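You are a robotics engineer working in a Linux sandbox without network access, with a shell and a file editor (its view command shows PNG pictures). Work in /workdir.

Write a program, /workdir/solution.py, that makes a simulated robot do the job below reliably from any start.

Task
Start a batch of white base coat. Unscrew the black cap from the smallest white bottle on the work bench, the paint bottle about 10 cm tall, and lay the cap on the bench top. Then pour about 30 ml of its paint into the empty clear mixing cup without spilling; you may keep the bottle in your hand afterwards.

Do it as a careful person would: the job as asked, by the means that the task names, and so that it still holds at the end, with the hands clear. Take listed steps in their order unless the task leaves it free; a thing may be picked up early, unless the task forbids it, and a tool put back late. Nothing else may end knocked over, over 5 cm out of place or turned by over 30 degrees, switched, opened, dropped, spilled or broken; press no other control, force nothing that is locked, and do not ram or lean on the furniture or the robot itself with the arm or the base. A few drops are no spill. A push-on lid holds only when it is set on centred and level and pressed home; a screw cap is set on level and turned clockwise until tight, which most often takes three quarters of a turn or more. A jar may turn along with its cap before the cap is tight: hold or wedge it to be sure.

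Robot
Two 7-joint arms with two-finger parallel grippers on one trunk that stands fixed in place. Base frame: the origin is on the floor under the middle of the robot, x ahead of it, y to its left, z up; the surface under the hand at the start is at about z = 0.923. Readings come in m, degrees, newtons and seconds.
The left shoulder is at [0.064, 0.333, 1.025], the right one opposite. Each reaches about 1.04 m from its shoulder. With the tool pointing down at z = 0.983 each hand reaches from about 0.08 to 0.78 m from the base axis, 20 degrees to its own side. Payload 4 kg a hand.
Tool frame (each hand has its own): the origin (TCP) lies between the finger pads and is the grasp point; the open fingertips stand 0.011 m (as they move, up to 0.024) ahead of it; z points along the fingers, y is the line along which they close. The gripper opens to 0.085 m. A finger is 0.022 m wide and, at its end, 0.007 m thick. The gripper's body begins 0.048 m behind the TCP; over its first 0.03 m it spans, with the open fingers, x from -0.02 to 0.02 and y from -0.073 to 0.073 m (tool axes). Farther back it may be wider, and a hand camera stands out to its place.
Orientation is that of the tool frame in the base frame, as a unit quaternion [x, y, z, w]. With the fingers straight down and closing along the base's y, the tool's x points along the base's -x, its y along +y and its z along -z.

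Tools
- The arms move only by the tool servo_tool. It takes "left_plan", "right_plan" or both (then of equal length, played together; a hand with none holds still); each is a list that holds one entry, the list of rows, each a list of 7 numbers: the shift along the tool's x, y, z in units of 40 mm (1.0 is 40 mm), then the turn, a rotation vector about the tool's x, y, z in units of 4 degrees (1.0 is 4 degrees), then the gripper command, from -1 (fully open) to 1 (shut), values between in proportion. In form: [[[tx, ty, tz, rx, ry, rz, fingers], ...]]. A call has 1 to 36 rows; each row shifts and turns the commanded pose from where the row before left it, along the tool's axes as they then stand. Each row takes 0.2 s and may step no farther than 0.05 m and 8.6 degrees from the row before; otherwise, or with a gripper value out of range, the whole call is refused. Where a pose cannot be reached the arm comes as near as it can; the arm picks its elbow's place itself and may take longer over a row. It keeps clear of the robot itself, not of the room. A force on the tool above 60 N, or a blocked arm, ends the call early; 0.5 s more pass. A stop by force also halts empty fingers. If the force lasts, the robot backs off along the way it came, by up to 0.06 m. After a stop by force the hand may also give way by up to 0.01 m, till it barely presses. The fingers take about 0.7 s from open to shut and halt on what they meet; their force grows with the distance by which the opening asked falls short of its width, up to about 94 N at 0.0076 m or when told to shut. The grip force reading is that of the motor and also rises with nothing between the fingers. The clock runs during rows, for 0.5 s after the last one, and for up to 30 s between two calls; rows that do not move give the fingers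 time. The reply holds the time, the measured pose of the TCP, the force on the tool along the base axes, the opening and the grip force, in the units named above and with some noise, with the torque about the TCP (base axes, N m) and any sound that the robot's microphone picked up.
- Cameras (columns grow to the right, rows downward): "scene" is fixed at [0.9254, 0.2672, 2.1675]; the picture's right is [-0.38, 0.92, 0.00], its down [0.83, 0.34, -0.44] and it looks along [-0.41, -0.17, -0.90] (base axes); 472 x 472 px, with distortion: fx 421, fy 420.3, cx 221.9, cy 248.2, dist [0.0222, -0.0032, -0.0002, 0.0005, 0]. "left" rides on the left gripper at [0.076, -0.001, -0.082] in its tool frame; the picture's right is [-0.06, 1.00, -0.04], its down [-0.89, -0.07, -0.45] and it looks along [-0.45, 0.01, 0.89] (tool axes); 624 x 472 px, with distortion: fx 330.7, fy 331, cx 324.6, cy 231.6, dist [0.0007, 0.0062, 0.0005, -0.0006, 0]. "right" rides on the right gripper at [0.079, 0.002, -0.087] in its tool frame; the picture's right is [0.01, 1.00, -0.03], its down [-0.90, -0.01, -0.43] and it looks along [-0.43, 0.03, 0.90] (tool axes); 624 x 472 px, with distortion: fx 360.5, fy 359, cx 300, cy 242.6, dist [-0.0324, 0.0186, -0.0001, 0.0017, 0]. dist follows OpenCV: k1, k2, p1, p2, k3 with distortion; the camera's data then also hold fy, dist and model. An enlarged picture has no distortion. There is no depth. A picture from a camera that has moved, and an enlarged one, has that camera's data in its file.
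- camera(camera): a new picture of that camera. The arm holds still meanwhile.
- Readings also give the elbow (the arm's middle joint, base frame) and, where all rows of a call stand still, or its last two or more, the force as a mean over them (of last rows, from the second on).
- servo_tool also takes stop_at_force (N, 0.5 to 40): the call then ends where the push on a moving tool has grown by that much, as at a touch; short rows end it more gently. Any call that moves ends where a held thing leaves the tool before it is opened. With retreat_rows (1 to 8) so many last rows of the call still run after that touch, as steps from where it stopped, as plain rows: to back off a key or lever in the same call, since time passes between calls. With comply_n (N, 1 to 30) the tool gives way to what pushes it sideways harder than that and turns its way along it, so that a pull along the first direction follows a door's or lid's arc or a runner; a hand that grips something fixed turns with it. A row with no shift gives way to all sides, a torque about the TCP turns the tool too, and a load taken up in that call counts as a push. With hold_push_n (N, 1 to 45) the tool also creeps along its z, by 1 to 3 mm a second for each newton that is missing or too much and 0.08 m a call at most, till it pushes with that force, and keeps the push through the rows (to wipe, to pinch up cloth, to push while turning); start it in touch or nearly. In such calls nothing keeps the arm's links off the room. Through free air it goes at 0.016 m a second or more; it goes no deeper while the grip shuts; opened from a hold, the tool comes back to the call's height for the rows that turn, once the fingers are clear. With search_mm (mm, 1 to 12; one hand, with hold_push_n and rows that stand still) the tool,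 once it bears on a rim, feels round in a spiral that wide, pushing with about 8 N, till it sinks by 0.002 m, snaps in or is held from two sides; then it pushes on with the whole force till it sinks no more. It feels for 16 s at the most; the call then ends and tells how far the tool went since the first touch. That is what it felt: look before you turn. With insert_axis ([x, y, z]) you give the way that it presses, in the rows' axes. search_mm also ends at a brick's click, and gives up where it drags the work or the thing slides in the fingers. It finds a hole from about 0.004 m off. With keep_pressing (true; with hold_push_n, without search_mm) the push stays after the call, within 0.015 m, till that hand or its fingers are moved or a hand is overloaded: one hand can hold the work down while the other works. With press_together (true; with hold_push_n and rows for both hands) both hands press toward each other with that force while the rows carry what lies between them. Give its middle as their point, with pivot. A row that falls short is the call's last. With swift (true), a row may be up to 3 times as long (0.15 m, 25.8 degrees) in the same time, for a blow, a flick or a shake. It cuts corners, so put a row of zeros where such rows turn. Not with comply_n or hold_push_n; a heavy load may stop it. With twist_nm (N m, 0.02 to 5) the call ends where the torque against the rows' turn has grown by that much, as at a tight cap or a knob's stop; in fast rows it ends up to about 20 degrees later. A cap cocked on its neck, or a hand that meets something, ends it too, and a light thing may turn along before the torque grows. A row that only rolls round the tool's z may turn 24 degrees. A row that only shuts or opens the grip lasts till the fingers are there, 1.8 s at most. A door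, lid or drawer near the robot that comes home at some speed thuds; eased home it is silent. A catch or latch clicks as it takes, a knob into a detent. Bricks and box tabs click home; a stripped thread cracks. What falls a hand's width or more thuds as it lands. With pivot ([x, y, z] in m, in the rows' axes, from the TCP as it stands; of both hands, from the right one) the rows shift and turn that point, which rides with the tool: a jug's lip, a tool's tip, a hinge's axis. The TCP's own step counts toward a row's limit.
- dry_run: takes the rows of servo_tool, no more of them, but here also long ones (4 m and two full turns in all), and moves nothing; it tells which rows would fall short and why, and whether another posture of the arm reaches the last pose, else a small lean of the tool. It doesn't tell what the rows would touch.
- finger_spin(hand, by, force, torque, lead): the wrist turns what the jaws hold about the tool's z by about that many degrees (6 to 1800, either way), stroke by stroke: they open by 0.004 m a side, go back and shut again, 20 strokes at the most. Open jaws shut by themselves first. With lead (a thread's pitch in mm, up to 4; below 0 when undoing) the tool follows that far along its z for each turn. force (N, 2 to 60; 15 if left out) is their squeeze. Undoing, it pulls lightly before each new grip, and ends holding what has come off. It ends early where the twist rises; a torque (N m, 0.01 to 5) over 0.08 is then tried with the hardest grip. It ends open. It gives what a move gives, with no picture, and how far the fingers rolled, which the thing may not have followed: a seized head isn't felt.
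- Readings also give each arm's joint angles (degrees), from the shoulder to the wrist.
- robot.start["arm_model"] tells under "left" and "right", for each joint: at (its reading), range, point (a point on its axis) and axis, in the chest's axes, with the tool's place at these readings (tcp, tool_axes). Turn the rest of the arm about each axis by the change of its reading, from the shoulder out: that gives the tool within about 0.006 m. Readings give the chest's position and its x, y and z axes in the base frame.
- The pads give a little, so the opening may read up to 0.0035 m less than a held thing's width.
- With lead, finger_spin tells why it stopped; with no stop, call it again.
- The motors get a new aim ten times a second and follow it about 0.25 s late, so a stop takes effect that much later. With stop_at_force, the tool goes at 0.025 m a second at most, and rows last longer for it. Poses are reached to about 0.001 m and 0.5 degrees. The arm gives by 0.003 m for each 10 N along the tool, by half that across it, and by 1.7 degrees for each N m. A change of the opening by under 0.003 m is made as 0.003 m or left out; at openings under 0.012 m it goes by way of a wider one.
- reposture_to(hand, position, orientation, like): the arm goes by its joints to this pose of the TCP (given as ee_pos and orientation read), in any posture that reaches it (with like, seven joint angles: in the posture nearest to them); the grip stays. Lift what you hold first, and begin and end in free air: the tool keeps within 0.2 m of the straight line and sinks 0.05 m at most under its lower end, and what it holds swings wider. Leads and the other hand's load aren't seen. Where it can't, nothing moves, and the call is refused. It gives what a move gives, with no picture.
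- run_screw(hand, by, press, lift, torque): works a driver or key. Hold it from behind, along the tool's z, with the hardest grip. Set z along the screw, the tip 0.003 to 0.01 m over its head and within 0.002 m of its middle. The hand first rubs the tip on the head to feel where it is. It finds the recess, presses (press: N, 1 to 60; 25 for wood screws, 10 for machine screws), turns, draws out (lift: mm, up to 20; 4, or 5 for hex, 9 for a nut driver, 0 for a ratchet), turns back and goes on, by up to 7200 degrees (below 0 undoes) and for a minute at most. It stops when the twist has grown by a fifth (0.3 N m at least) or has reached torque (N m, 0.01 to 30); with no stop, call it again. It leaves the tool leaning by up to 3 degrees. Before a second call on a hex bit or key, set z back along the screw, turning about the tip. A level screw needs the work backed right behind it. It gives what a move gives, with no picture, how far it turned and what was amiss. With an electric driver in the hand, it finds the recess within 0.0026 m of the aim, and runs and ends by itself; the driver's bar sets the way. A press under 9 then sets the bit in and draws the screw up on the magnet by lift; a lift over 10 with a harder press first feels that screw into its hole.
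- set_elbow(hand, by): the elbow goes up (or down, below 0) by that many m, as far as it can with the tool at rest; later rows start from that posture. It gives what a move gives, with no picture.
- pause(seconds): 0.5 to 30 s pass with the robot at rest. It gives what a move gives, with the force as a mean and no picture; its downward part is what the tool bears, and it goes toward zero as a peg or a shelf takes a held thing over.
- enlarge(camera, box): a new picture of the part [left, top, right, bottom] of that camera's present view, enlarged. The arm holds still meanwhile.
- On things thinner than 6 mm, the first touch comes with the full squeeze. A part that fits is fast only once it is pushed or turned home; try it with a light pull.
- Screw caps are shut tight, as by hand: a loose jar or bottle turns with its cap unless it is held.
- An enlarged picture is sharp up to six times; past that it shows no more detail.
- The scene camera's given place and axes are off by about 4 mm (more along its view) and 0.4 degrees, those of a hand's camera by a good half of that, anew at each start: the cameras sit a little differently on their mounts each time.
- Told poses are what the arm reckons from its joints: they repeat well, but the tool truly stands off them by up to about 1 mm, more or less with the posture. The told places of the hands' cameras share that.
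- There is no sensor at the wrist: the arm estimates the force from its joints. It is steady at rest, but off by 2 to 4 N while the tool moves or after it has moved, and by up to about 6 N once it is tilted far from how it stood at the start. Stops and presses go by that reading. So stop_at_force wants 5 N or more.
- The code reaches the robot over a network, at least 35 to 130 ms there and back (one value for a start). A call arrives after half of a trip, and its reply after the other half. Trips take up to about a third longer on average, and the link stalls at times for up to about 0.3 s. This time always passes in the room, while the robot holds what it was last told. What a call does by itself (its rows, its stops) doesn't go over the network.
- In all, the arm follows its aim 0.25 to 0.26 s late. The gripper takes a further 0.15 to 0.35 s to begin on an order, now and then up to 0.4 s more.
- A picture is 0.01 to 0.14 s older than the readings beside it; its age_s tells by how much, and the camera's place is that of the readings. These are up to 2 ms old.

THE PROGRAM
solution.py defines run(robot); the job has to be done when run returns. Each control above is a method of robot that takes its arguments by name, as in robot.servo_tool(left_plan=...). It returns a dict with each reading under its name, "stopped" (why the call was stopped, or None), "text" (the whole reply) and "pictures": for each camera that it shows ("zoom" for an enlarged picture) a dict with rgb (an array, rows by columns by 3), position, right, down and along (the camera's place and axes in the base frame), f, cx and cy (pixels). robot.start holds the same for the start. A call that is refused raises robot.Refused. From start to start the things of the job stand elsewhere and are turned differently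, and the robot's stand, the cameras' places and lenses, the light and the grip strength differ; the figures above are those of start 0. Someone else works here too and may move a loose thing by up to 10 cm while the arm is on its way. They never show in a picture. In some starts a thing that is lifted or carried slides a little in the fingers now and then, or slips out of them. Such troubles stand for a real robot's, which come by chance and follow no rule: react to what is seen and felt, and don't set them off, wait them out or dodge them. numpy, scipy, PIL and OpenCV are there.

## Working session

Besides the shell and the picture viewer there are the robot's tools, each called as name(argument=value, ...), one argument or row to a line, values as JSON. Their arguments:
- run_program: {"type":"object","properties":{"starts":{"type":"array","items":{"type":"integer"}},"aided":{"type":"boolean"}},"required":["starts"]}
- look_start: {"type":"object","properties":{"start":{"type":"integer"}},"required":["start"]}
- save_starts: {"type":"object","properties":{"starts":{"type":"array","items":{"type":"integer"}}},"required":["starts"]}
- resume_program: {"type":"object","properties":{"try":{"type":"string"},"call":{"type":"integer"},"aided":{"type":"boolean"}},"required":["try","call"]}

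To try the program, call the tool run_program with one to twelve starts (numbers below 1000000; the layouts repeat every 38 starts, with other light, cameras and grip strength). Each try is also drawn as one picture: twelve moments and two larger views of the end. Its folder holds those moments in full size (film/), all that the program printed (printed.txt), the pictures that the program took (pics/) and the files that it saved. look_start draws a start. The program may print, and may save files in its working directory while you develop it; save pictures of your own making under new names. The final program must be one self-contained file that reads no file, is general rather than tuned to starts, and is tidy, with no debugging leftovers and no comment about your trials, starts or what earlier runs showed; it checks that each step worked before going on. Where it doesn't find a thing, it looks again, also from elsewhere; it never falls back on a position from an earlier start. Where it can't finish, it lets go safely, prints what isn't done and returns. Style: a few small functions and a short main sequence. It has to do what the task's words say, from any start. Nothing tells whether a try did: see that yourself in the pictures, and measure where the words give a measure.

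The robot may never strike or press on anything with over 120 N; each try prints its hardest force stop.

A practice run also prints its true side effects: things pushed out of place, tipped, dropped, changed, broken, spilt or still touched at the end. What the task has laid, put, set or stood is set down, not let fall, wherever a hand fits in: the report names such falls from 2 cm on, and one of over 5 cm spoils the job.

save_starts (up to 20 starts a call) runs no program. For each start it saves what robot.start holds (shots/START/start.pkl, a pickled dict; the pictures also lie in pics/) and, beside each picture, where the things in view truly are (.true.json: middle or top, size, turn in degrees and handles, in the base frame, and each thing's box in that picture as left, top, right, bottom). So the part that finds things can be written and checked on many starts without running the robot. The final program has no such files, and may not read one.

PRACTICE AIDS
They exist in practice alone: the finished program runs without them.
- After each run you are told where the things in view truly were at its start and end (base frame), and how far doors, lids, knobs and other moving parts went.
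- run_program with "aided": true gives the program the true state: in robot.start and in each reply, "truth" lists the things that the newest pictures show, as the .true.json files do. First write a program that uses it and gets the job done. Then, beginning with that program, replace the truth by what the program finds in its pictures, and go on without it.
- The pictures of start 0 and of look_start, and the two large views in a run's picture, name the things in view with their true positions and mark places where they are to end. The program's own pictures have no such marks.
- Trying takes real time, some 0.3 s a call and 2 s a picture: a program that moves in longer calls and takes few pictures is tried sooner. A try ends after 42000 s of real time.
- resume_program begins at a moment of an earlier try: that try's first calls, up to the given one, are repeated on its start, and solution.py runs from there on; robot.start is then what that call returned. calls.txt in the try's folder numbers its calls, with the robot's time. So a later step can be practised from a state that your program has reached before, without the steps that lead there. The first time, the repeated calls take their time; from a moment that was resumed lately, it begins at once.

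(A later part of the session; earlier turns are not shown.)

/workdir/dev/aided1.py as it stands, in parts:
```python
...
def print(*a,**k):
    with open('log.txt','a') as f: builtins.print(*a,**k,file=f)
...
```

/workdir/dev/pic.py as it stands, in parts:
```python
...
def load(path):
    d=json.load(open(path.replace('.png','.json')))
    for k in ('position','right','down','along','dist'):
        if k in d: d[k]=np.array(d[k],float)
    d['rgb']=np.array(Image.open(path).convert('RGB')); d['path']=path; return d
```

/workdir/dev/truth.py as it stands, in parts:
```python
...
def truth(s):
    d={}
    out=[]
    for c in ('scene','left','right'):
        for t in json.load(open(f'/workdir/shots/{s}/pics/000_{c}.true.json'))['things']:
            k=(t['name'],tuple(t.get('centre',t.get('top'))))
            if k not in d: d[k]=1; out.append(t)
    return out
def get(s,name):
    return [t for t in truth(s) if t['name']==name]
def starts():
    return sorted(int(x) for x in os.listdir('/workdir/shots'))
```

```bash
cd /workdir && cat src/b_vision.py && cat dev/aided1.py && cat dev/sv.py dev/pic.py dev/mont.py dev/truth.py
```

```text
# ---------------------------------------------------------------- seeing

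def project(picture, points):
    offset = points - picture["position"]
    depth = np.maximum(offset @ picture["along"], 0.01)
    x, y = offset @ picture["right"] / depth, offset @ picture["down"] / depth
    k1, k2, p1, p2, k3 = picture.get("dist", np.zeros(5))
    r2 = np.minimum(x * x + y * y, 2.0)
    gain = 1 + r2 * (k1 + r2 * (k2 + r2 * k3)) + 2 * (p1 * y + p2 * x)
    return np.stack([picture["f"] * (x * gain + p2 * r2) + picture["cx"],
                     picture.get("fy", picture["f"]) * (y * gain + p1 * r2) + picture["cy"]], -1)


def pixels_per_mm(picture, point):
    return picture["f"] / ((point - picture["position"]) @ picture["along"]) / 1000


def sample(image, pixels, outside=0.0):
    return ndimage.map_coordinates(image, [pixels[..., 1], pixels[..., 0]], order=1, cval=outside)


def smoothed(picture, sigma):
    return cv2.GaussianBlur(picture["rgb"].astype(np.float32), (0, 0), max(sigma, 0.5)) + 10


def paleness(picture, sigma):
    """Log of blue over red: low on the tan bench, in light or shade, and high on white things."""
    rgb = smoothed(picture, sigma)
    return np.log(rgb[..., 2] / rgb[..., 0])


def outward(outline):
    """Unit normals of a closed outline in a picture."""
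    along = np.roll(outline, -1, 0) - np.roll(outline, 1, 0)
    normals = along[:, ::-1] * [1, -1] / np.linalg.norm(along, axis=1, keepdims=True)
    return normals * np.sign(np.sum((outline - outline.mean(0)) * normals))


def cup_rings(foot, count=90):
    return np.array([ring(foot + RIM_HEIGHT * UP, RIM_RADIUS, count),
                     ring(foot + 0.001 * UP, FOOT_RADIUS, count)])


def fit_cup(picture, foot):
    scale = pixels_per_mm(picture, foot)
    ridges = paleness(picture, 0.8 * scale) - paleness(picture, 2 * scale)
    for reach in (8, 4, 2, 2):
        rings = project(picture, cup_rings(foot))
        normals = np.array([outward(outline) for outline in rings])
        offsets = np.linspace(-reach, reach, 61) * scale
        best = sample(ridges, rings + offsets[:, None, None, None] * normals).argmax(0)
        seen = rings + offsets[best][..., None] * normals
        fit = least_squares(lambda p: np.sum((project(picture, cup_rings(p)) - seen) * normals, -1).ravel() / scale,
                            foot, loss="cauchy", f_scale=0.3, x_scale=0.001)
        foot = fit.x
    return foot, np.mean(np.abs(fit.fun) < 0.4)


def paint_ml(picture, foot):
    scale = pixels_per_mm(picture, foot)
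    pale = paleness(picture, 0.25 * scale)
    depths = np.arange(0, 0.022, 0.0001)
    radii = FLOOR_RADIUS + WALL_SLOPE * depths
    toward = ring(0, 1) @ unit((picture["position"] - foot) * [1, 1, 0])
    S = []
    for depth, radius in zip(depths, radii):
        edge = project(picture, ring(foot + (FLOOR_HEIGHT + depth) * UP, radius))
        across = 0.5 * scale * outward(edge)
        e = np.clip(sample(pale, edge - across) - sample(pale, edge + across), -0.15, 0.15)
        S.append([e[toward > 0.4].mean(), e[toward < -0.4].mean()])
    S = np.array(S)
    volumes = 1e6 * np.pi / 3 * depths * (FLOOR_RADIUS ** 2 + FLOOR_RADIUS * radii + radii ** 2)
    print('   level', volumes[S.argmax(0)].round(1), S.max(0).round(3))
    return volumes[S.argmax(0)].mean() if S.max(0).min() > 0.03 else 0


np.set_printoptions(precision=4,suppress=True,linewidth=160)
import builtins
def print(*a,**k):
    with open('log.txt','a') as f: builtins.print(*a,**k,file=f)
def elbow(h):
    z=h.readings[h.name+'_elbow'][2]; r=h.call('set_elbow',hand=h.name,by=0.2); print('  elbow',h.name,z,h.readings[h.name+'_elbow'],r['stopped'],r['time'])
def tr(R,name,near=None):
    l=[t for t in R['truth'] if t['name']==name]
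    if near is not None: l.sort(key=lambda t:np.linalg.norm(np.array(t['centre'])-near))
    return l[0] if l else None
def inhand(tag,h,name='white paint bottle'):
    t=tr(h.readings,name,h.pose[:3,3]); P=h.pose
    print(tag,h.readings['time'],h.name,'gap',h.gap,None if t is None else (((np.array(t['centre'])-P[:3,3])@P[:3,:3]*1000).round(),t['tilt']),np.round(h.readings[h.name+'_joint angles']).astype(int))
def run(robot):
    try: job(robot)
    except Failed as e: print('FAILED',e)
    builtins.print(''.join(l for l in open('log.txt') if l.startswith(('FAILED','STOP','MOVED','CUP','final'))))
def pour_pose(cup,az,swing,tilt):
    towards=heading(az+swing)
    lip=cup+(RIM_HEIGHT+np.interp(tilt,[0,45,60,75,90],[0.14,0.105,0.065,0.038,0.025]))*UP
    upright=pointing(lip-NECK_RADIUS*towards-(BOTTLE_HEIGHT-BODY_GRIP)*UP,az,0)
    return turned(upright,tilt*np.cross(UP,towards),lip)
def job(robot):
    R=dict(robot.start); hands={n:Hand(robot,n,R) for n in SIDE}; seen={t['name']:t for t in R['truth']}
    for h in hands.values(): h.take_posture(pointing([0.44,0.17*h.side,1.32],-15*h.side,48),DOWNWARD_POSTURE)
    for h in hands.values():
        h.picture(); seen.update({t['name']:t for t in R['truth']}); home=h.pose
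        h.go([pointing([0.64,0.17*h.side,1.30],-15*h.side,55)]); h.picture(); seen.update({t['name']:t for t in R['truth']})
        h.go([home])
    import json; json.dump(seen,open('seen.json','w'))
    foot=lambda t:np.array([*t['centre'][:2],t['foot_top_z'][0]])
    B=foot(seen['white paint bottle']); cup=foot(seen['mixing cup']); z0=B[2]
    others=[standing(foot(t),0.033,t['size'][2]+0.003) for n,t in seen.items() if n.endswith('bottle') and not n.startswith('white')]
    things=others+[standing(cup,0.042,RIM_HEIGHT)]
    C=hands['left' if B[1]>0 else 'right']; H=hands[OTHER[C.name]]
    H.take_posture(pointing([0.38,0.26*H.side,z0+0.30],-100*H.side,0),SIDEWAYS_POSTURE)
    W=np.array([0.38,0,z0+0.13])
    def plan(dip,yaw):
        grasp=pointing(B+(CAP_TOP-0.007)*UP,bearing(C.name,B)+yaw,dip); grasp=backed(grasp,0.016); hover=backed(grasp,0.07)
        meet=backed(pointing(W+(CAP_TOP-0.007)*UP,0,dip),0.016)
        cyl=things+as_cylinders(H.pose,hand_spheres(OPEN))
        e=hand_spheres(OPEN); l=laden_spheres(grasp,B)
        out=route(C.pose,hover,e,cyl); back=[hover]+route(hover,meet,l,cyl)
        return min(clearance(out+[grasp],e,cyl),clearance([grasp]+back,l,cyl)),out+[grasp]+back,(out,grasp,back,dip,yaw)
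    out,grasp,back,dip,yaw=choose(C,product((90,75,60,50),(0,30,-30,60,-60,90,-90)),plan,'pick'); print('pick',C.name,dip,yaw)
    C.go(out); C.close_up(C.picture(),B+0.07*UP,0.1)
    B2=foot(tr(R,'white paint bottle'))
    if np.linalg.norm(B2-B)>0.003:
        print('MOVED',B2-B); B=B2
        out,grasp,back,dip,yaw=choose(C,product((90,75,60,50),(0,30,-30,60,-60,90,-90)),plan,'pick'); C.go(out); C.close_up(C.picture(),B+0.07*UP,0.1)
    C.go([grasp]); inhand('at',C); C.grip(0); inhand('gripped',C)
    s=C.move(back); inhand('carried',C)
    if s: print('STOP',s); C.call('pause',seconds=2); C.picture(); return
    G=pointing(W+BODY_GRIP*UP,-90*H.side,0)
    H.go([backed(G,0.12),G]); H.grip(0.027); H.picture(); inhand('H closed',H); C.grip(0.045); inhand('C open',H)
    C.go([pointing(W+CAP_GRIP*UP,0,90)])
    r=C.call('finger_spin',hand=C.name,by=-1080,force=40,lead=-3,torque=2); print(r['stopped'],r.get('fingers rolled'),r.get('strokes')); inhand('spun',H); inhand('spun',C,'bottle cap')
    C.opening=0; elbow(C)
    C.go([backed(C.pose,0.04)]); H.picture()
    held=laden_spheres(G,W)
    H.go([shifted(backed(G,0.15),0.0*UP)],step=0.015)
    T=seen['work bench top']['top']
    spots=[np.array([T[0]+dx,y*C.side,z0]) for dx in (-0.25,-0.2) for y in (0.1,0.15,0.05,0.0,0.2,0.25)]
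    def plan(spot,yaw):
        low=pointing(spot+0.05*UP,bearing(C.name,spot)+yaw,90); over=backed(low,0.05); cyl=things+as_cylinders(H.pose,held); e=hand_spheres(0.04)
        way=route(C.pose,pointing(over[:3,3],bearing(C.name,spot)+yaw,60),e,cyl)+[low]
        return clearance(way,e,cyl),way,way
    way=choose(C,product(spots,(0,60,-60)),plan,'lay')
    s=C.move(way); inhand('over',C,'bottle cap')
    if s: print('STOP',s); C.call('pause',seconds=2); C.picture(); return
    C.picture()
    s=C.move([backed(C.pose,-0.035)],step=0.002,stop_at_force=6); print('touch',C.pose[2,3]-z0); C.grip(0.05); C.go([way[-1],way[-2]]); elbow(C); C.picture(); C.grip(OPEN)
    cup=foot(tr(R,'mixing cup') or seen['mixing cup']); things=others+[standing(cup,0.042,RIM_HEIGHT)]
    def plan(daz,swing):
        az=bearing(H.name,cup)-daz*H.side; swing*=H.side
        tilts=[pour_pose(cup,az,swing,t) for t in (45,60,75,90,105)]
        top=[shifted(p,UP*(z0+0.28-p[2,3])) for p in (H.pose,pour_pose(cup,az,swing,0))]
        way=top+tilts
        return min(clearance(way,held,others),clearance(way,held,things[-1:])+0.018),way,(top,az,swing)
    C.go([shifted(C.pose,0.2*UP),pointing([0.48,0.33*C.side,1.25],0,60)]); elbow(C)
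    top,az,swing=choose(H,product((20,0,40,60,-20,80),(-50,50,-70,70,-30,30,0)),plan,'pour'); print('pour',az-bearing(H.name,cup),swing)
    busy=sum((as_cylinders(pour_pose(cup,az,swing,t),held) for t in (45,90)),[])+sum((as_cylinders(p,held) for p in subdivided([H.pose]+top,0.1,30)),[])
    def plan(dist,daz):
        V=backed(pointing(cup+0.02*UP,bearing(C.name,cup)-daz*C.side,25),dist); e=hand_spheres(OPEN)
        way=route(C.pose,V,e,things)
        eye=V[:3,:3]@[0.076,0,-0.082]+V[:3,3]
        sight=np.column_stack([np.linspace(cup+0.01*UP,eye,20),np.linspace(0.03,0,20)])
        return min(clearance(way,e,things),clearance([V],e,busy),clearance([np.eye(4)],sight,others+as_cylinders(pour_pose(cup,az,swing,85),held))+0.02),way,(way,dist,daz)
    way,dist,daz=choose(C,product((0.2,0.28,0.36),(40,20,60,0,80,-20)),plan,'view'); print('view',dist,daz)
    C.go(way); elbow(C); p=C.picture(); c,q=fit_cup(C.close_up(p,cup+0.05*UP,0.15),cup); print('cup',c-cup,q); inhand('view',C)
    P=lambda t:pour_pose(cup,az,swing,t)
    s=H.move(top+[P(45)],step=0.015,turn=3); inhand('45',H)
    if s: print('STOP',s); return
    cup2=foot(tr(R,'mixing cup'))
    if np.linalg.norm(cup2-cup)>0.003: print('CUP MOVED',cup2-cup); return
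    H.go([P(60),P(72)],step=0.01,turn=2); t=72; v=0
    for i in range(40):
        t+=2 if v<8 else 1
        H.move([P(t)]); print(R['time'],t,end='')
        v=paint_ml(C.close_up(p,cup+0.05*UP,0.15),c)
        if v>20 or t>100: break
    for i in range(6):
        for k in range(2):
            H.call('pause',seconds=1.5); print(R['time'],round(t,1),round(np.degrees(np.arccos(H.pose[2,0])),1),end=''); v=paint_ml(C.close_up(p,cup+0.05*UP,0.15),c)
        if v>28.5: break
        t+=(30-v)/3.2; H.move([P(t)])
    H.go([P(75),P(60)],step=0.01,turn=2); inhand('60',H); H.call('pause',seconds=2); paint_ml(C.close_up(p,cup+0.05*UP,0.15),c)
    H.go([P(45),top[-1]],step=0.015,turn=3); print('final',paint_ml(C.close_up(p,cup+0.05*UP,0.2),c))
import sys,glob,json,time
exec(open('/workdir/src/a_base.py').read()); exec(open('/workdir/src/b_vision.py').read())
from pic import load; from PIL import Image
np.set_printoptions(precision=3,suppress=True,linewidth=170)
def classes(picture):
    rgb = smoothed(picture, 1.0)
    tint = np.log(rgb[..., 1:] / rgb[..., :1])
    warm = tint[..., 1] < np.percentile(tint[..., 1], 8) + 0.07
    bench_tint, bench_red = np.median(tint[warm], 0), np.median(rgb[warm][:, 0])
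    light = rgb.max(-1) / bench_red
    bare = (np.abs(tint - bench_tint) < [0.05, 0.10]).all(-1) & (light > 0.6)
    return bare, light
if __name__=='__main__':
    out=[]
    for s in (5,7,8,11,12,14):
        fs=[f for f in sorted(glob.glob(f'/workdir/runs/007_start{s}/pics/*.png')) if '/000_' not in f][:4]
        row=[]
        for f in fs:
            p=load(f); bare,light=classes(p); im=p['rgb'].copy(); im[bare]=im[bare]*[0.6,1,0.6]; im[light<0.55]=[255,128,0]; im[light<0.45]=[255,0,0]
            row.append(cv2.resize(im,(416,315),interpolation=cv2.INTER_AREA))
        out.append(np.hstack(row))
    Image.fromarray(np.vstack(out[:5])).save('m.png')
import json, numpy as np
from PIL import Image
def load(path):
    d=json.load(open(path.replace('.png','.json')))
    for k in ('position','right','down','along','dist'):
        if k in d: d[k]=np.array(d[k],float)
    d['rgb']=np.array(Image.open(path).convert('RGB')); d['path']=path; return d
import sys
from PIL import Image, ImageDraw
def mont(files,out,cols=3,scale=1.0):
    ims=[Image.open(f).convert('RGB') for f in files]
    w=int(max(i.width for i in ims)*scale); h=int(max(i.height for i in ims)*scale)
    rows=(len(ims)+cols-1)//cols
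    W=Image.new('RGB',(w*min(cols,len(ims)),h*rows))
    for k,(i,f) in enumerate(zip(ims,files)):
        i=i.resize((int(i.width*scale),int(i.height*scale)),Image.LANCZOS)
        ImageDraw.Draw(i).text((3,3),'/'.join(f.split('/')[-3:]).replace('pics/',''),fill=(255,0,0))
        W.paste(i,(w*(k%cols),h*(k//cols)))
    W.save(out)
if __name__=='__main__':
    mont(sys.argv[3:],'/workdir/dev/m.png',int(sys.argv[1]),float(sys.argv[2]))
import json,glob,os
def truth(s):
    d={}
    out=[]
    for c in ('scene','left','right'):
        for t in json.load(open(f'/workdir/shots/{s}/pics/000_{c}.true.json'))['things']:
            k=(t['name'],tuple(t.get('centre',t.get('top'))))
            if k not in d: d[k]=1; out.append(t)
    return out
def get(s,name):
    return [t for t in truth(s) if t['name']==name]
def starts():
    return sorted(int(x) for x in os.listdir('/workdir/shots'))
```

```bash
cd /workdir && ls runs/007_start5/pics | head -60; python3 dev/mont.py 4 0.75 $(for s in 4 7 12; do ls runs/007_start$s/pics/*.png | grep -v /000_ | head -4; done)
```

```text
000_left.json
000_left.png
000_right.json
000_right.png
000_scene.json
000_scene.png
005_left.json
005_left.png
007_left.json
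007_left.png
009_right.json
009_right.png
012_right.json
012_right.png
025_right.json
025_right.png
026_zoom.json
026_zoom.png
034_left.json
034_left.png
042_left.json
042_left.png
049_right.json
049_right.png
055_right.json
055_right.png
066_right.json
066_right.png
067_zoom.json
067_zoom.png
074_zoom.json
074_zoom.png
076_zoom.json
076_zoom.png
078_zoom.json
078_zoom.png
080_zoom.json
080_zoom.png
082_zoom.json
082_zoom.png
084_zoom.json
084_zoom.png
086_zoom.json
086_zoom.png
088_zoom.json
088_zoom.png
091_zoom.json
091_zoom.png
093_zoom.json
093_zoom.png
095_zoom.json
095_zoom.png
099_zoom.json
099_zoom.png
101_zoom.json
101_zoom.png
105_zoom.json
105_zoom.png
107_zoom.json
107_zoom.png
```

View /workdir/dev/m.png

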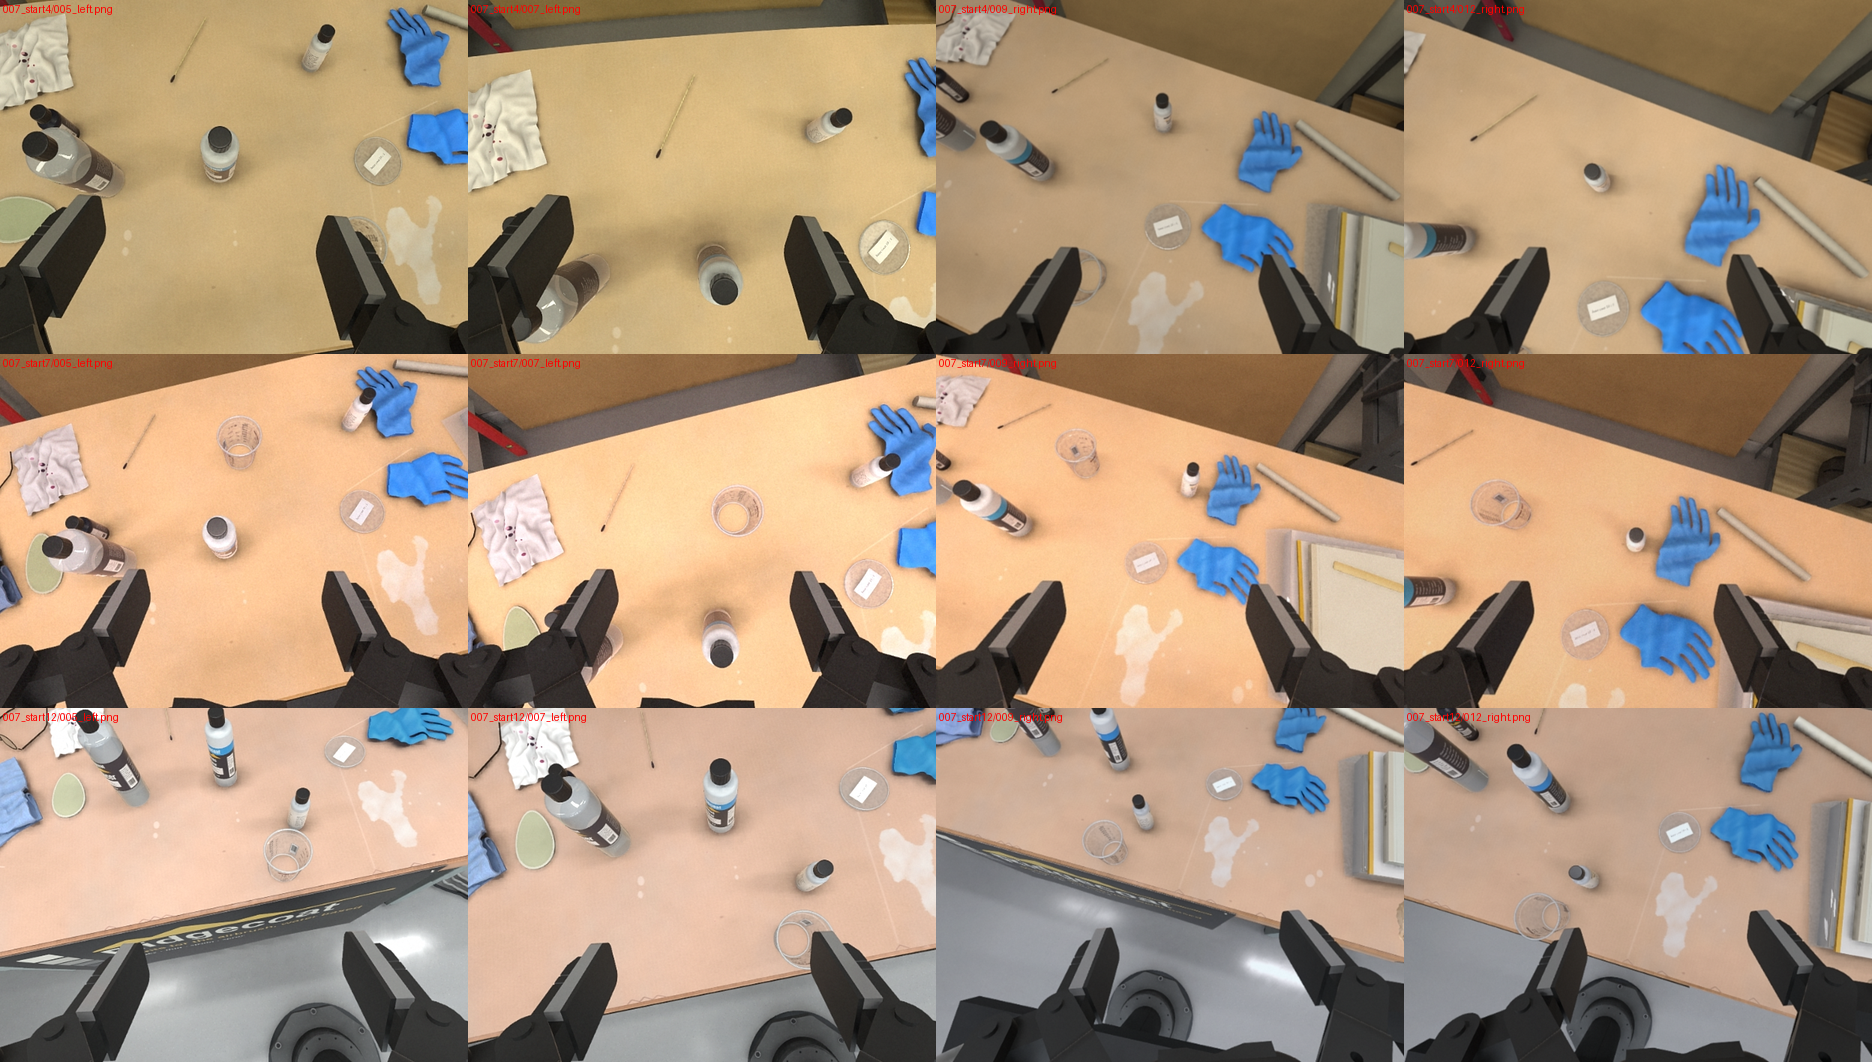

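```bash
cd /workdir && cat runs/006_start2/printed.txt | tail -20; tail -8 runs/006_start2/calls.txt; cd dev; python3 -c "
from truth import *
import pickle, numpy as np
for s in starts():
    d=pickle.load(open(f'/workdir/shots/{s}/start.pkl','rb'))
    o=[]
    for n in ('white paint bottle','mixing cup'):
        t=get(s,n); o.append(t[0]['centre'][:2] if t else None)
    ob=[(t['name'][:5],t['centre'][:2]) for t in truth(s) if t['name'].endswith('bottle') and not t['name'].startswith('white')]
    print(s,o,ob,np.round(d['left_ee_pos'],2),np.round(d['right_ee_pos'],2),np.round(d['pictures']['scene']['position'],2))
"; cat kin.py
```

```text
pick left 50 30
at 46.6 left gap 0.0853 (array([-29.,   0.,  50.]), 0) [ 35  26  -4  90  44  41 -71]
gripped 48.8 left gap 0.0244 (array([-28.,   0.,  50.]), 0) [ 35  26  -4  90  44  41 -72]
carried 52.4 left gap 0.0244 (array([-29.,  -0.,  51.]), 0) [ 56   6 -18  94  42  72 -83]
H closed 57.6 right gap 0.0324 (array([19.,  0.,  2.]), 0) [-27  41 -43 129  91 -62 -17]
C open 59.3 right gap 0.0324 (array([19.,  0.,  2.]), 0) [-27  41 -43 129  91 -62 -17]
it has come off its thread and is still held -470.0 4
spun 103.8 right gap 0.0324 (array([19., -0.,  1.]), 0) [-27  41 -43 129  91 -62 -17]
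spun 103.8 left gap 0.0244 (array([-0.,  0., 16.]), 0) [  51   21   10   58   -4  102 -153]
over 111.1 left gap 0.0 (array([135.,  83., 210.]), 0) [ 39  -2   6  84  15  80 -57]
STOP stopped in row 16 (left hand): the held thing left the tool; the commanded pose is now the measured one
34 103.8 s finger_spin
35 104.8 s servo_tool
36 104.8 s camera
37 107.5 s servo_tool
38 107.5 s dry_run
39 111.1 s servo_tool
40 113.7 s pause
41 113.8 s camera
0 [[0.422, -0.179], [0.388, -0.031]] [('gloss', [0.544, 0.173])] [ 0.38 -0.01  1.22] [ 0.32 -0.33  1.24] [0.93 0.27 2.17]
1 [[0.433, 0.042], [0.817, -0.081]] [('gloss', [0.681, -0.092]), ('reduc', [0.697, -0.304]), ('candy', [0.618, -0.374])] [0.33 0.17 1.22] [ 0.35 -0.14  1.22] [ 0.96 -0.24  2.18]
2 [[0.636, 0.061], [0.808, -0.044]] [('gloss', [0.656, 0.165]), ('reduc', [0.669, 0.385])] [0.35 0.14 1.21] [ 0.36 -0.11  1.21] [0.98 0.12 2.19]
3 [[0.405, 0.021], [0.396, 0.212]] [('gloss', [0.52, 0.141]), ('reduc', [0.514, 0.361]), ('candy', [0.588, 0.403])] [0.32 0.2  1.24] [ 0.36 -0.11  1.23] [ 0.59 -0.03  2.23]
4 [[0.73, -0.064], [0.389, -0.029]] [('gloss', [0.555, 0.146]), ('reduc', [0.569, 0.341])] [0.37 0.09 1.22] [ 0.34 -0.17  1.22] [0.22 0.14 2.21]
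5 [[0.406, -0.134], [0.689, 0.113]] [('gloss', [0.523, 0.16]), ('reduc', [0.522, 0.373])] [0.37 0.07 1.23] [ 0.34 -0.17  1.23] [0.89 0.25 2.16]
6 [[0.412, -0.071], [0.359, 0.098]] [('gloss', [0.535, 0.163]), ('reduc', [0.529, 0.371])] [0.36 0.12 1.21] [ 0.32 -0.2   1.25] [0.71 0.33 2.22]
7 [[0.728, -0.154], [0.717, 0.099]] [('gloss', [0.535, 0.177]), ('reduc', [0.554, 0.386])] [0.37 0.08 1.21] [ 0.32 -0.19  1.21] [0.7  0.52 2.15]
8 [[0.744, -0.212], [0.382, -0.096]] [('gloss', [0.515, 0.112]), ('reduc', [0.514, 0.335])] [0.37 0.04 1.22] [ 0.34 -0.31  1.22] [0.75 0.41 2.18]
9 [[0.416, -0.096], [0.298, 0.012]] [('gloss', [0.543, 0.174]), ('reduc', [0.53, 0.401])] [0.36 0.11 1.22] [ 0.33 -0.18  1.22] [ 0.37 -0.19  2.22]
10 [[0.402, -0.209], [0.676, 0.098]] [('gloss', [0.576, 0.145]), ('reduc', [0.573, 0.346])] [0.46 0.04 1.2 ] [ 0.36 -0.28  1.2 ] [0.77 0.23 2.21]
11 [[0.406, -0.072], [0.727, 0.095]] [('gloss', [0.566, 0.121]), ('reduc', [0.534, 0.328]), ('candy', [0.623, 0.374])] [0.35 0.13 1.21] [ 0.33 -0.18  1.21] [0.98 0.05 2.16]
12 [[0.702, -0.013], [0.614, 0.048]] [] [0.34 0.17 1.21] [ 0.34 -0.16  1.21] [ 1.08 -0.05  2.25]
13 [[0.75, -0.106], [0.719, 0.087]] [] [0.37 0.08 1.23] [ 0.32 -0.19  1.2 ] [0.93 0.34 2.28]
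14 [[0.484, 0.157], [0.78, -0.119]] [('gloss', [0.632, -0.131]), ('reduc', [0.656, -0.342])] [0.32 0.19 1.24] [ 0.37 -0.06  1.2 ] [ 0.49 -0.39  2.18]
15 [[0.431, 0.127], [0.742, 0.107]] [('reduc', [0.558, 0.351]), ('gloss', [0.524, 0.14]), ('candy', [0.657, 0.376])] [0.35 0.3  1.23] [ 0.37 -0.08  1.2 ] [0.57 0.33 2.23]
16 [[0.389, 0.105], [0.716, -0.092]] [('gloss', [0.575, -0.072]), ('reduc', [0.601, -0.296]), ('candy', [0.523, -0.332])] [0.32 0.19 1.25] [ 0.37 -0.09  1.21] [ 0.61 -0.43  2.17]
17 [[0.366, -0.123], [0.361, -0.028]] [('gloss', [0.55, 0.142]), ('reduc', [0.556, 0.355])] [0.38 0.03 1.22] [ 0.32 -0.2   1.24] [0.71 0.07 2.25]
18 [[0.446, -0.189], [0.386, 0.114]] [('gloss', [0.518, 0.115]), ('reduc', [0.523, 0.32])] [0.37 0.04 1.24] [ 0.29 -0.23  1.24] [0.52 0.36 2.22]
19 [[0.587, -0.161], [0.624, 0.077]] [('gloss', [0.536, 0.076]), ('reduc', [0.554, 0.288]), ('candy', [0.635, 0.329])] [0.36 0.11 1.21] [ 0.32 -0.19  1.21] [0.58 0.41 2.17]
import numpy as np, pickle
from scipy.spatial.transform import Rotation as Rot
S=pickle.load(open('/workdir/shots/0/start.pkl','rb'))
CH=np.array(S['chest position'])
def fk(hand,q,full=False):
    m=S['arm_model'][hand]; T=np.eye(4); T[:3,3]=CH; P=[];A=[]
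    for a,p,d in zip(np.array(m['axis']),np.array(m['point']),np.radians(np.array(q)-m['at'])):
        a=a/np.linalg.norm(a)
        P.append(T[:3,:3]@p+T[:3,3]); A.append(T[:3,:3]@a)
        E=np.eye(4); E[:3,:3]=Rot.from_rotvec(a*d).as_matrix(); E[:3,3]=p-E[:3,:3]@p; T=T@E
    M=np.eye(4); M[:3,:3]=np.array(m['tool_axes']).T; M[:3,3]=m['tcp']
    return (T@M,np.array(P),np.array(A)) if full else T@M
def ik(hand,G,q,it=200):
    q=np.array(q,float); rg=np.array(S['arm_model'][hand]['range'])
    for i in range(it):
        T,P,A=fk(hand,q,True)
        e=np.r_[G[:3,3]-T[:3,3],0.3*Rot.from_matrix(G[:3,:3]@T[:3,:3].T).as_rotvec()]
        if np.linalg.norm(e)<2e-4: break
        J=np.r_[np.cross(A,T[:3,3]-P).T,0.3*A.T]
        dq=J.T@np.linalg.solve(J@J.T+1e-4*np.eye(6),e); dq*=min(1,0.2/np.abs(dq).max())
        q=np.clip(q+np.degrees(dq),rg[:,0],rg[:,1])
    return q,np.linalg.norm(e),P[3]
def frame(p,z,x):
    z=np.array(z,float);z/=np.linalg.norm(z);y=np.cross(z,x);y/=np.linalg.norm(y)
    T=np.eye(4);T[:3,:3]=np.c_[np.cross(y,z),y,z];T[:3,3]=p;return T
if __name__=='__main__':
    np.set_printoptions(precision=2,suppress=True,linewidth=150)
    rng=np.random.default_rng(0)
    for h in ('left','right'): print(h,fk(h,[0]*7,True)[1:],fk(h,[0]*7))
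    for hand,s in (('left',1),('right',-1)):
      for az in (90,70,50):
        G=frame([0.38,0,1.10],[np.cos(np.radians(az)),-s*np.sin(np.radians(az)),0],[0,0,1])
        sol=[]
        for k in range(40):
            rg=np.array(S['arm_model'][hand]['range'])
            q,e,el=ik(hand,G,rng.uniform(rg[:,0],rg[:,1]))
            if e<1e-3: sol.append((-el[2],q,el))
        sol.sort(key=lambda t:t[0]); print(hand,az,len(sol))
        for t in sol[:4]: print('  ',t[1].round(),t[2])
```

```bash
cd /workdir && cat runs/007_start14/log.txt | head -20; cat runs/007_start15/log.txt | head -30; python3 dev/mont.py 4 0.75 $(for s in 5 14 15; do ls runs/007_start$s/pics/*.png | grep -v /000_ | sed -n 5,8p; done)
```

```text
pick left 75 0
at 41.5 left gap 0.0851 (array([-12.,  -1.,  60.]), 0) [ 13  12 -10 100   3  53  -2]
gripped 43.3 left gap 0.0244 (array([-12.,  -1.,  59.]), 0) [ 13  12 -10 100   3  53  -2]
carried 46.5 left gap 0.0244 (array([-15.,  -1.,  72.]), 1) [ 40  14 -19  74  17  85 -59]
H closed 51.9 right gap 0.0331 (array([4., 0., 2.]), 1) [-26  42 -40 129  91 -64 -16]
C open 53.4 right gap 0.0331 (array([4., 0., 1.]), 1) [-26  42 -40 129  91 -64 -16]
the grip shut on nothing -1.0 1
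spun 69.2 right gap 0.0331 (array([ 4., -0.,  1.]), 1) [-26  42 -40 129  91 -64 -16]
spun 69.2 left gap 0.0 (array([ 1.,  0., 32.]), 1) [ 36  22 -17  61   6  99 -57]
  elbow left 1.416 [0.1891, 0.2449, 1.416] None 70.2
FAILED the left hand did not arrive (stopped in row 2 (left hand): the held thing left the tool; the commanded pose is now the measured one)
pick left 75 0
at 41.2 left gap 0.0853 (array([-12.,  -0.,  59.]), 0) [ 16   8 -14 106   2  52  -1]
gripped 43.0 left gap 0.0245 (array([-12.,  -0.,  59.]), 0) [ 16   8 -14 106   2  52  -1]
carried 46.0 left gap 0.0245 (array([-11.,  -0.,  59.]), 1) [ 48  13  -9  75  14  84 -56]
H closed 52.0 right gap 0.0325 (array([19., -1.,  1.]), 1) [-25  42 -40 129  90 -64 -15]
C open 53.7 right gap 0.0325 (array([19., -1.,  2.]), 1) [-25  42 -40 129  90 -64 -15]
it has come off its thread and is still held -480.0 4
spun 98.8 right gap 0.0325 (array([19., -1.,  1.]), 1) [-25  42 -40 129  90 -64 -15]
spun 98.8 left gap 0.0245 (array([ 1., -0., 16.]), 1) [  54   20   13   60   -5  100 -162]
  elbow left 1.4181 [0.152, 0.213, 1.4181] None 99.7
over 112.9 left gap 0.0245 (array([-0., -1., 16.]), 0) [ 63  11  26 112  -6  58   8]
touch 0.024399999999999977
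  elbow left 1.437 [0.0279, 0.409, 1.437] None 121.0
  elbow left 1.4412 [0.024, 0.3831, 1.4409] None 127.7
pour 40.0 30
view 0.28 60
  elbow left 1.1751 [0.347, 0.517, 1.2701] None 137.7
cup [-0.0007 -0.0021 -0.0014] 0.9777777777777777
view 137.7 left gap 0.0853 (array([218., 408., 369.]), 1) [144 -55 164  53 -49  92 109]
45 149.8 right gap 0.032 (array([10., -1., -2.]), 45) [ 14  46  -5  57 134 -48 -82]
154.3 74   level [0.  1.4] [0.15  0.144]
155.4 76   level [0.  1.7] [0.15  0.138]
156.3 78   level [0. 2.] [0.15  0.143]
157.2 80   level [0.  1.4] [0.125 0.102]
158.1 82   level [0.  7.6] [0.108 0.096]
159.0 84   level [11.  12.5] [0.063 0.105]
159.9 85   level [12.5 15.6] [0.12  0.128]
160.8 86   level [12.2 22.1] [0.112 0.097]
161.7 87   level [21.2 23.2] [0.093 0.11 ]
163.9 87 86.6   level [27.7 30.4] [0.129 0.107]
```

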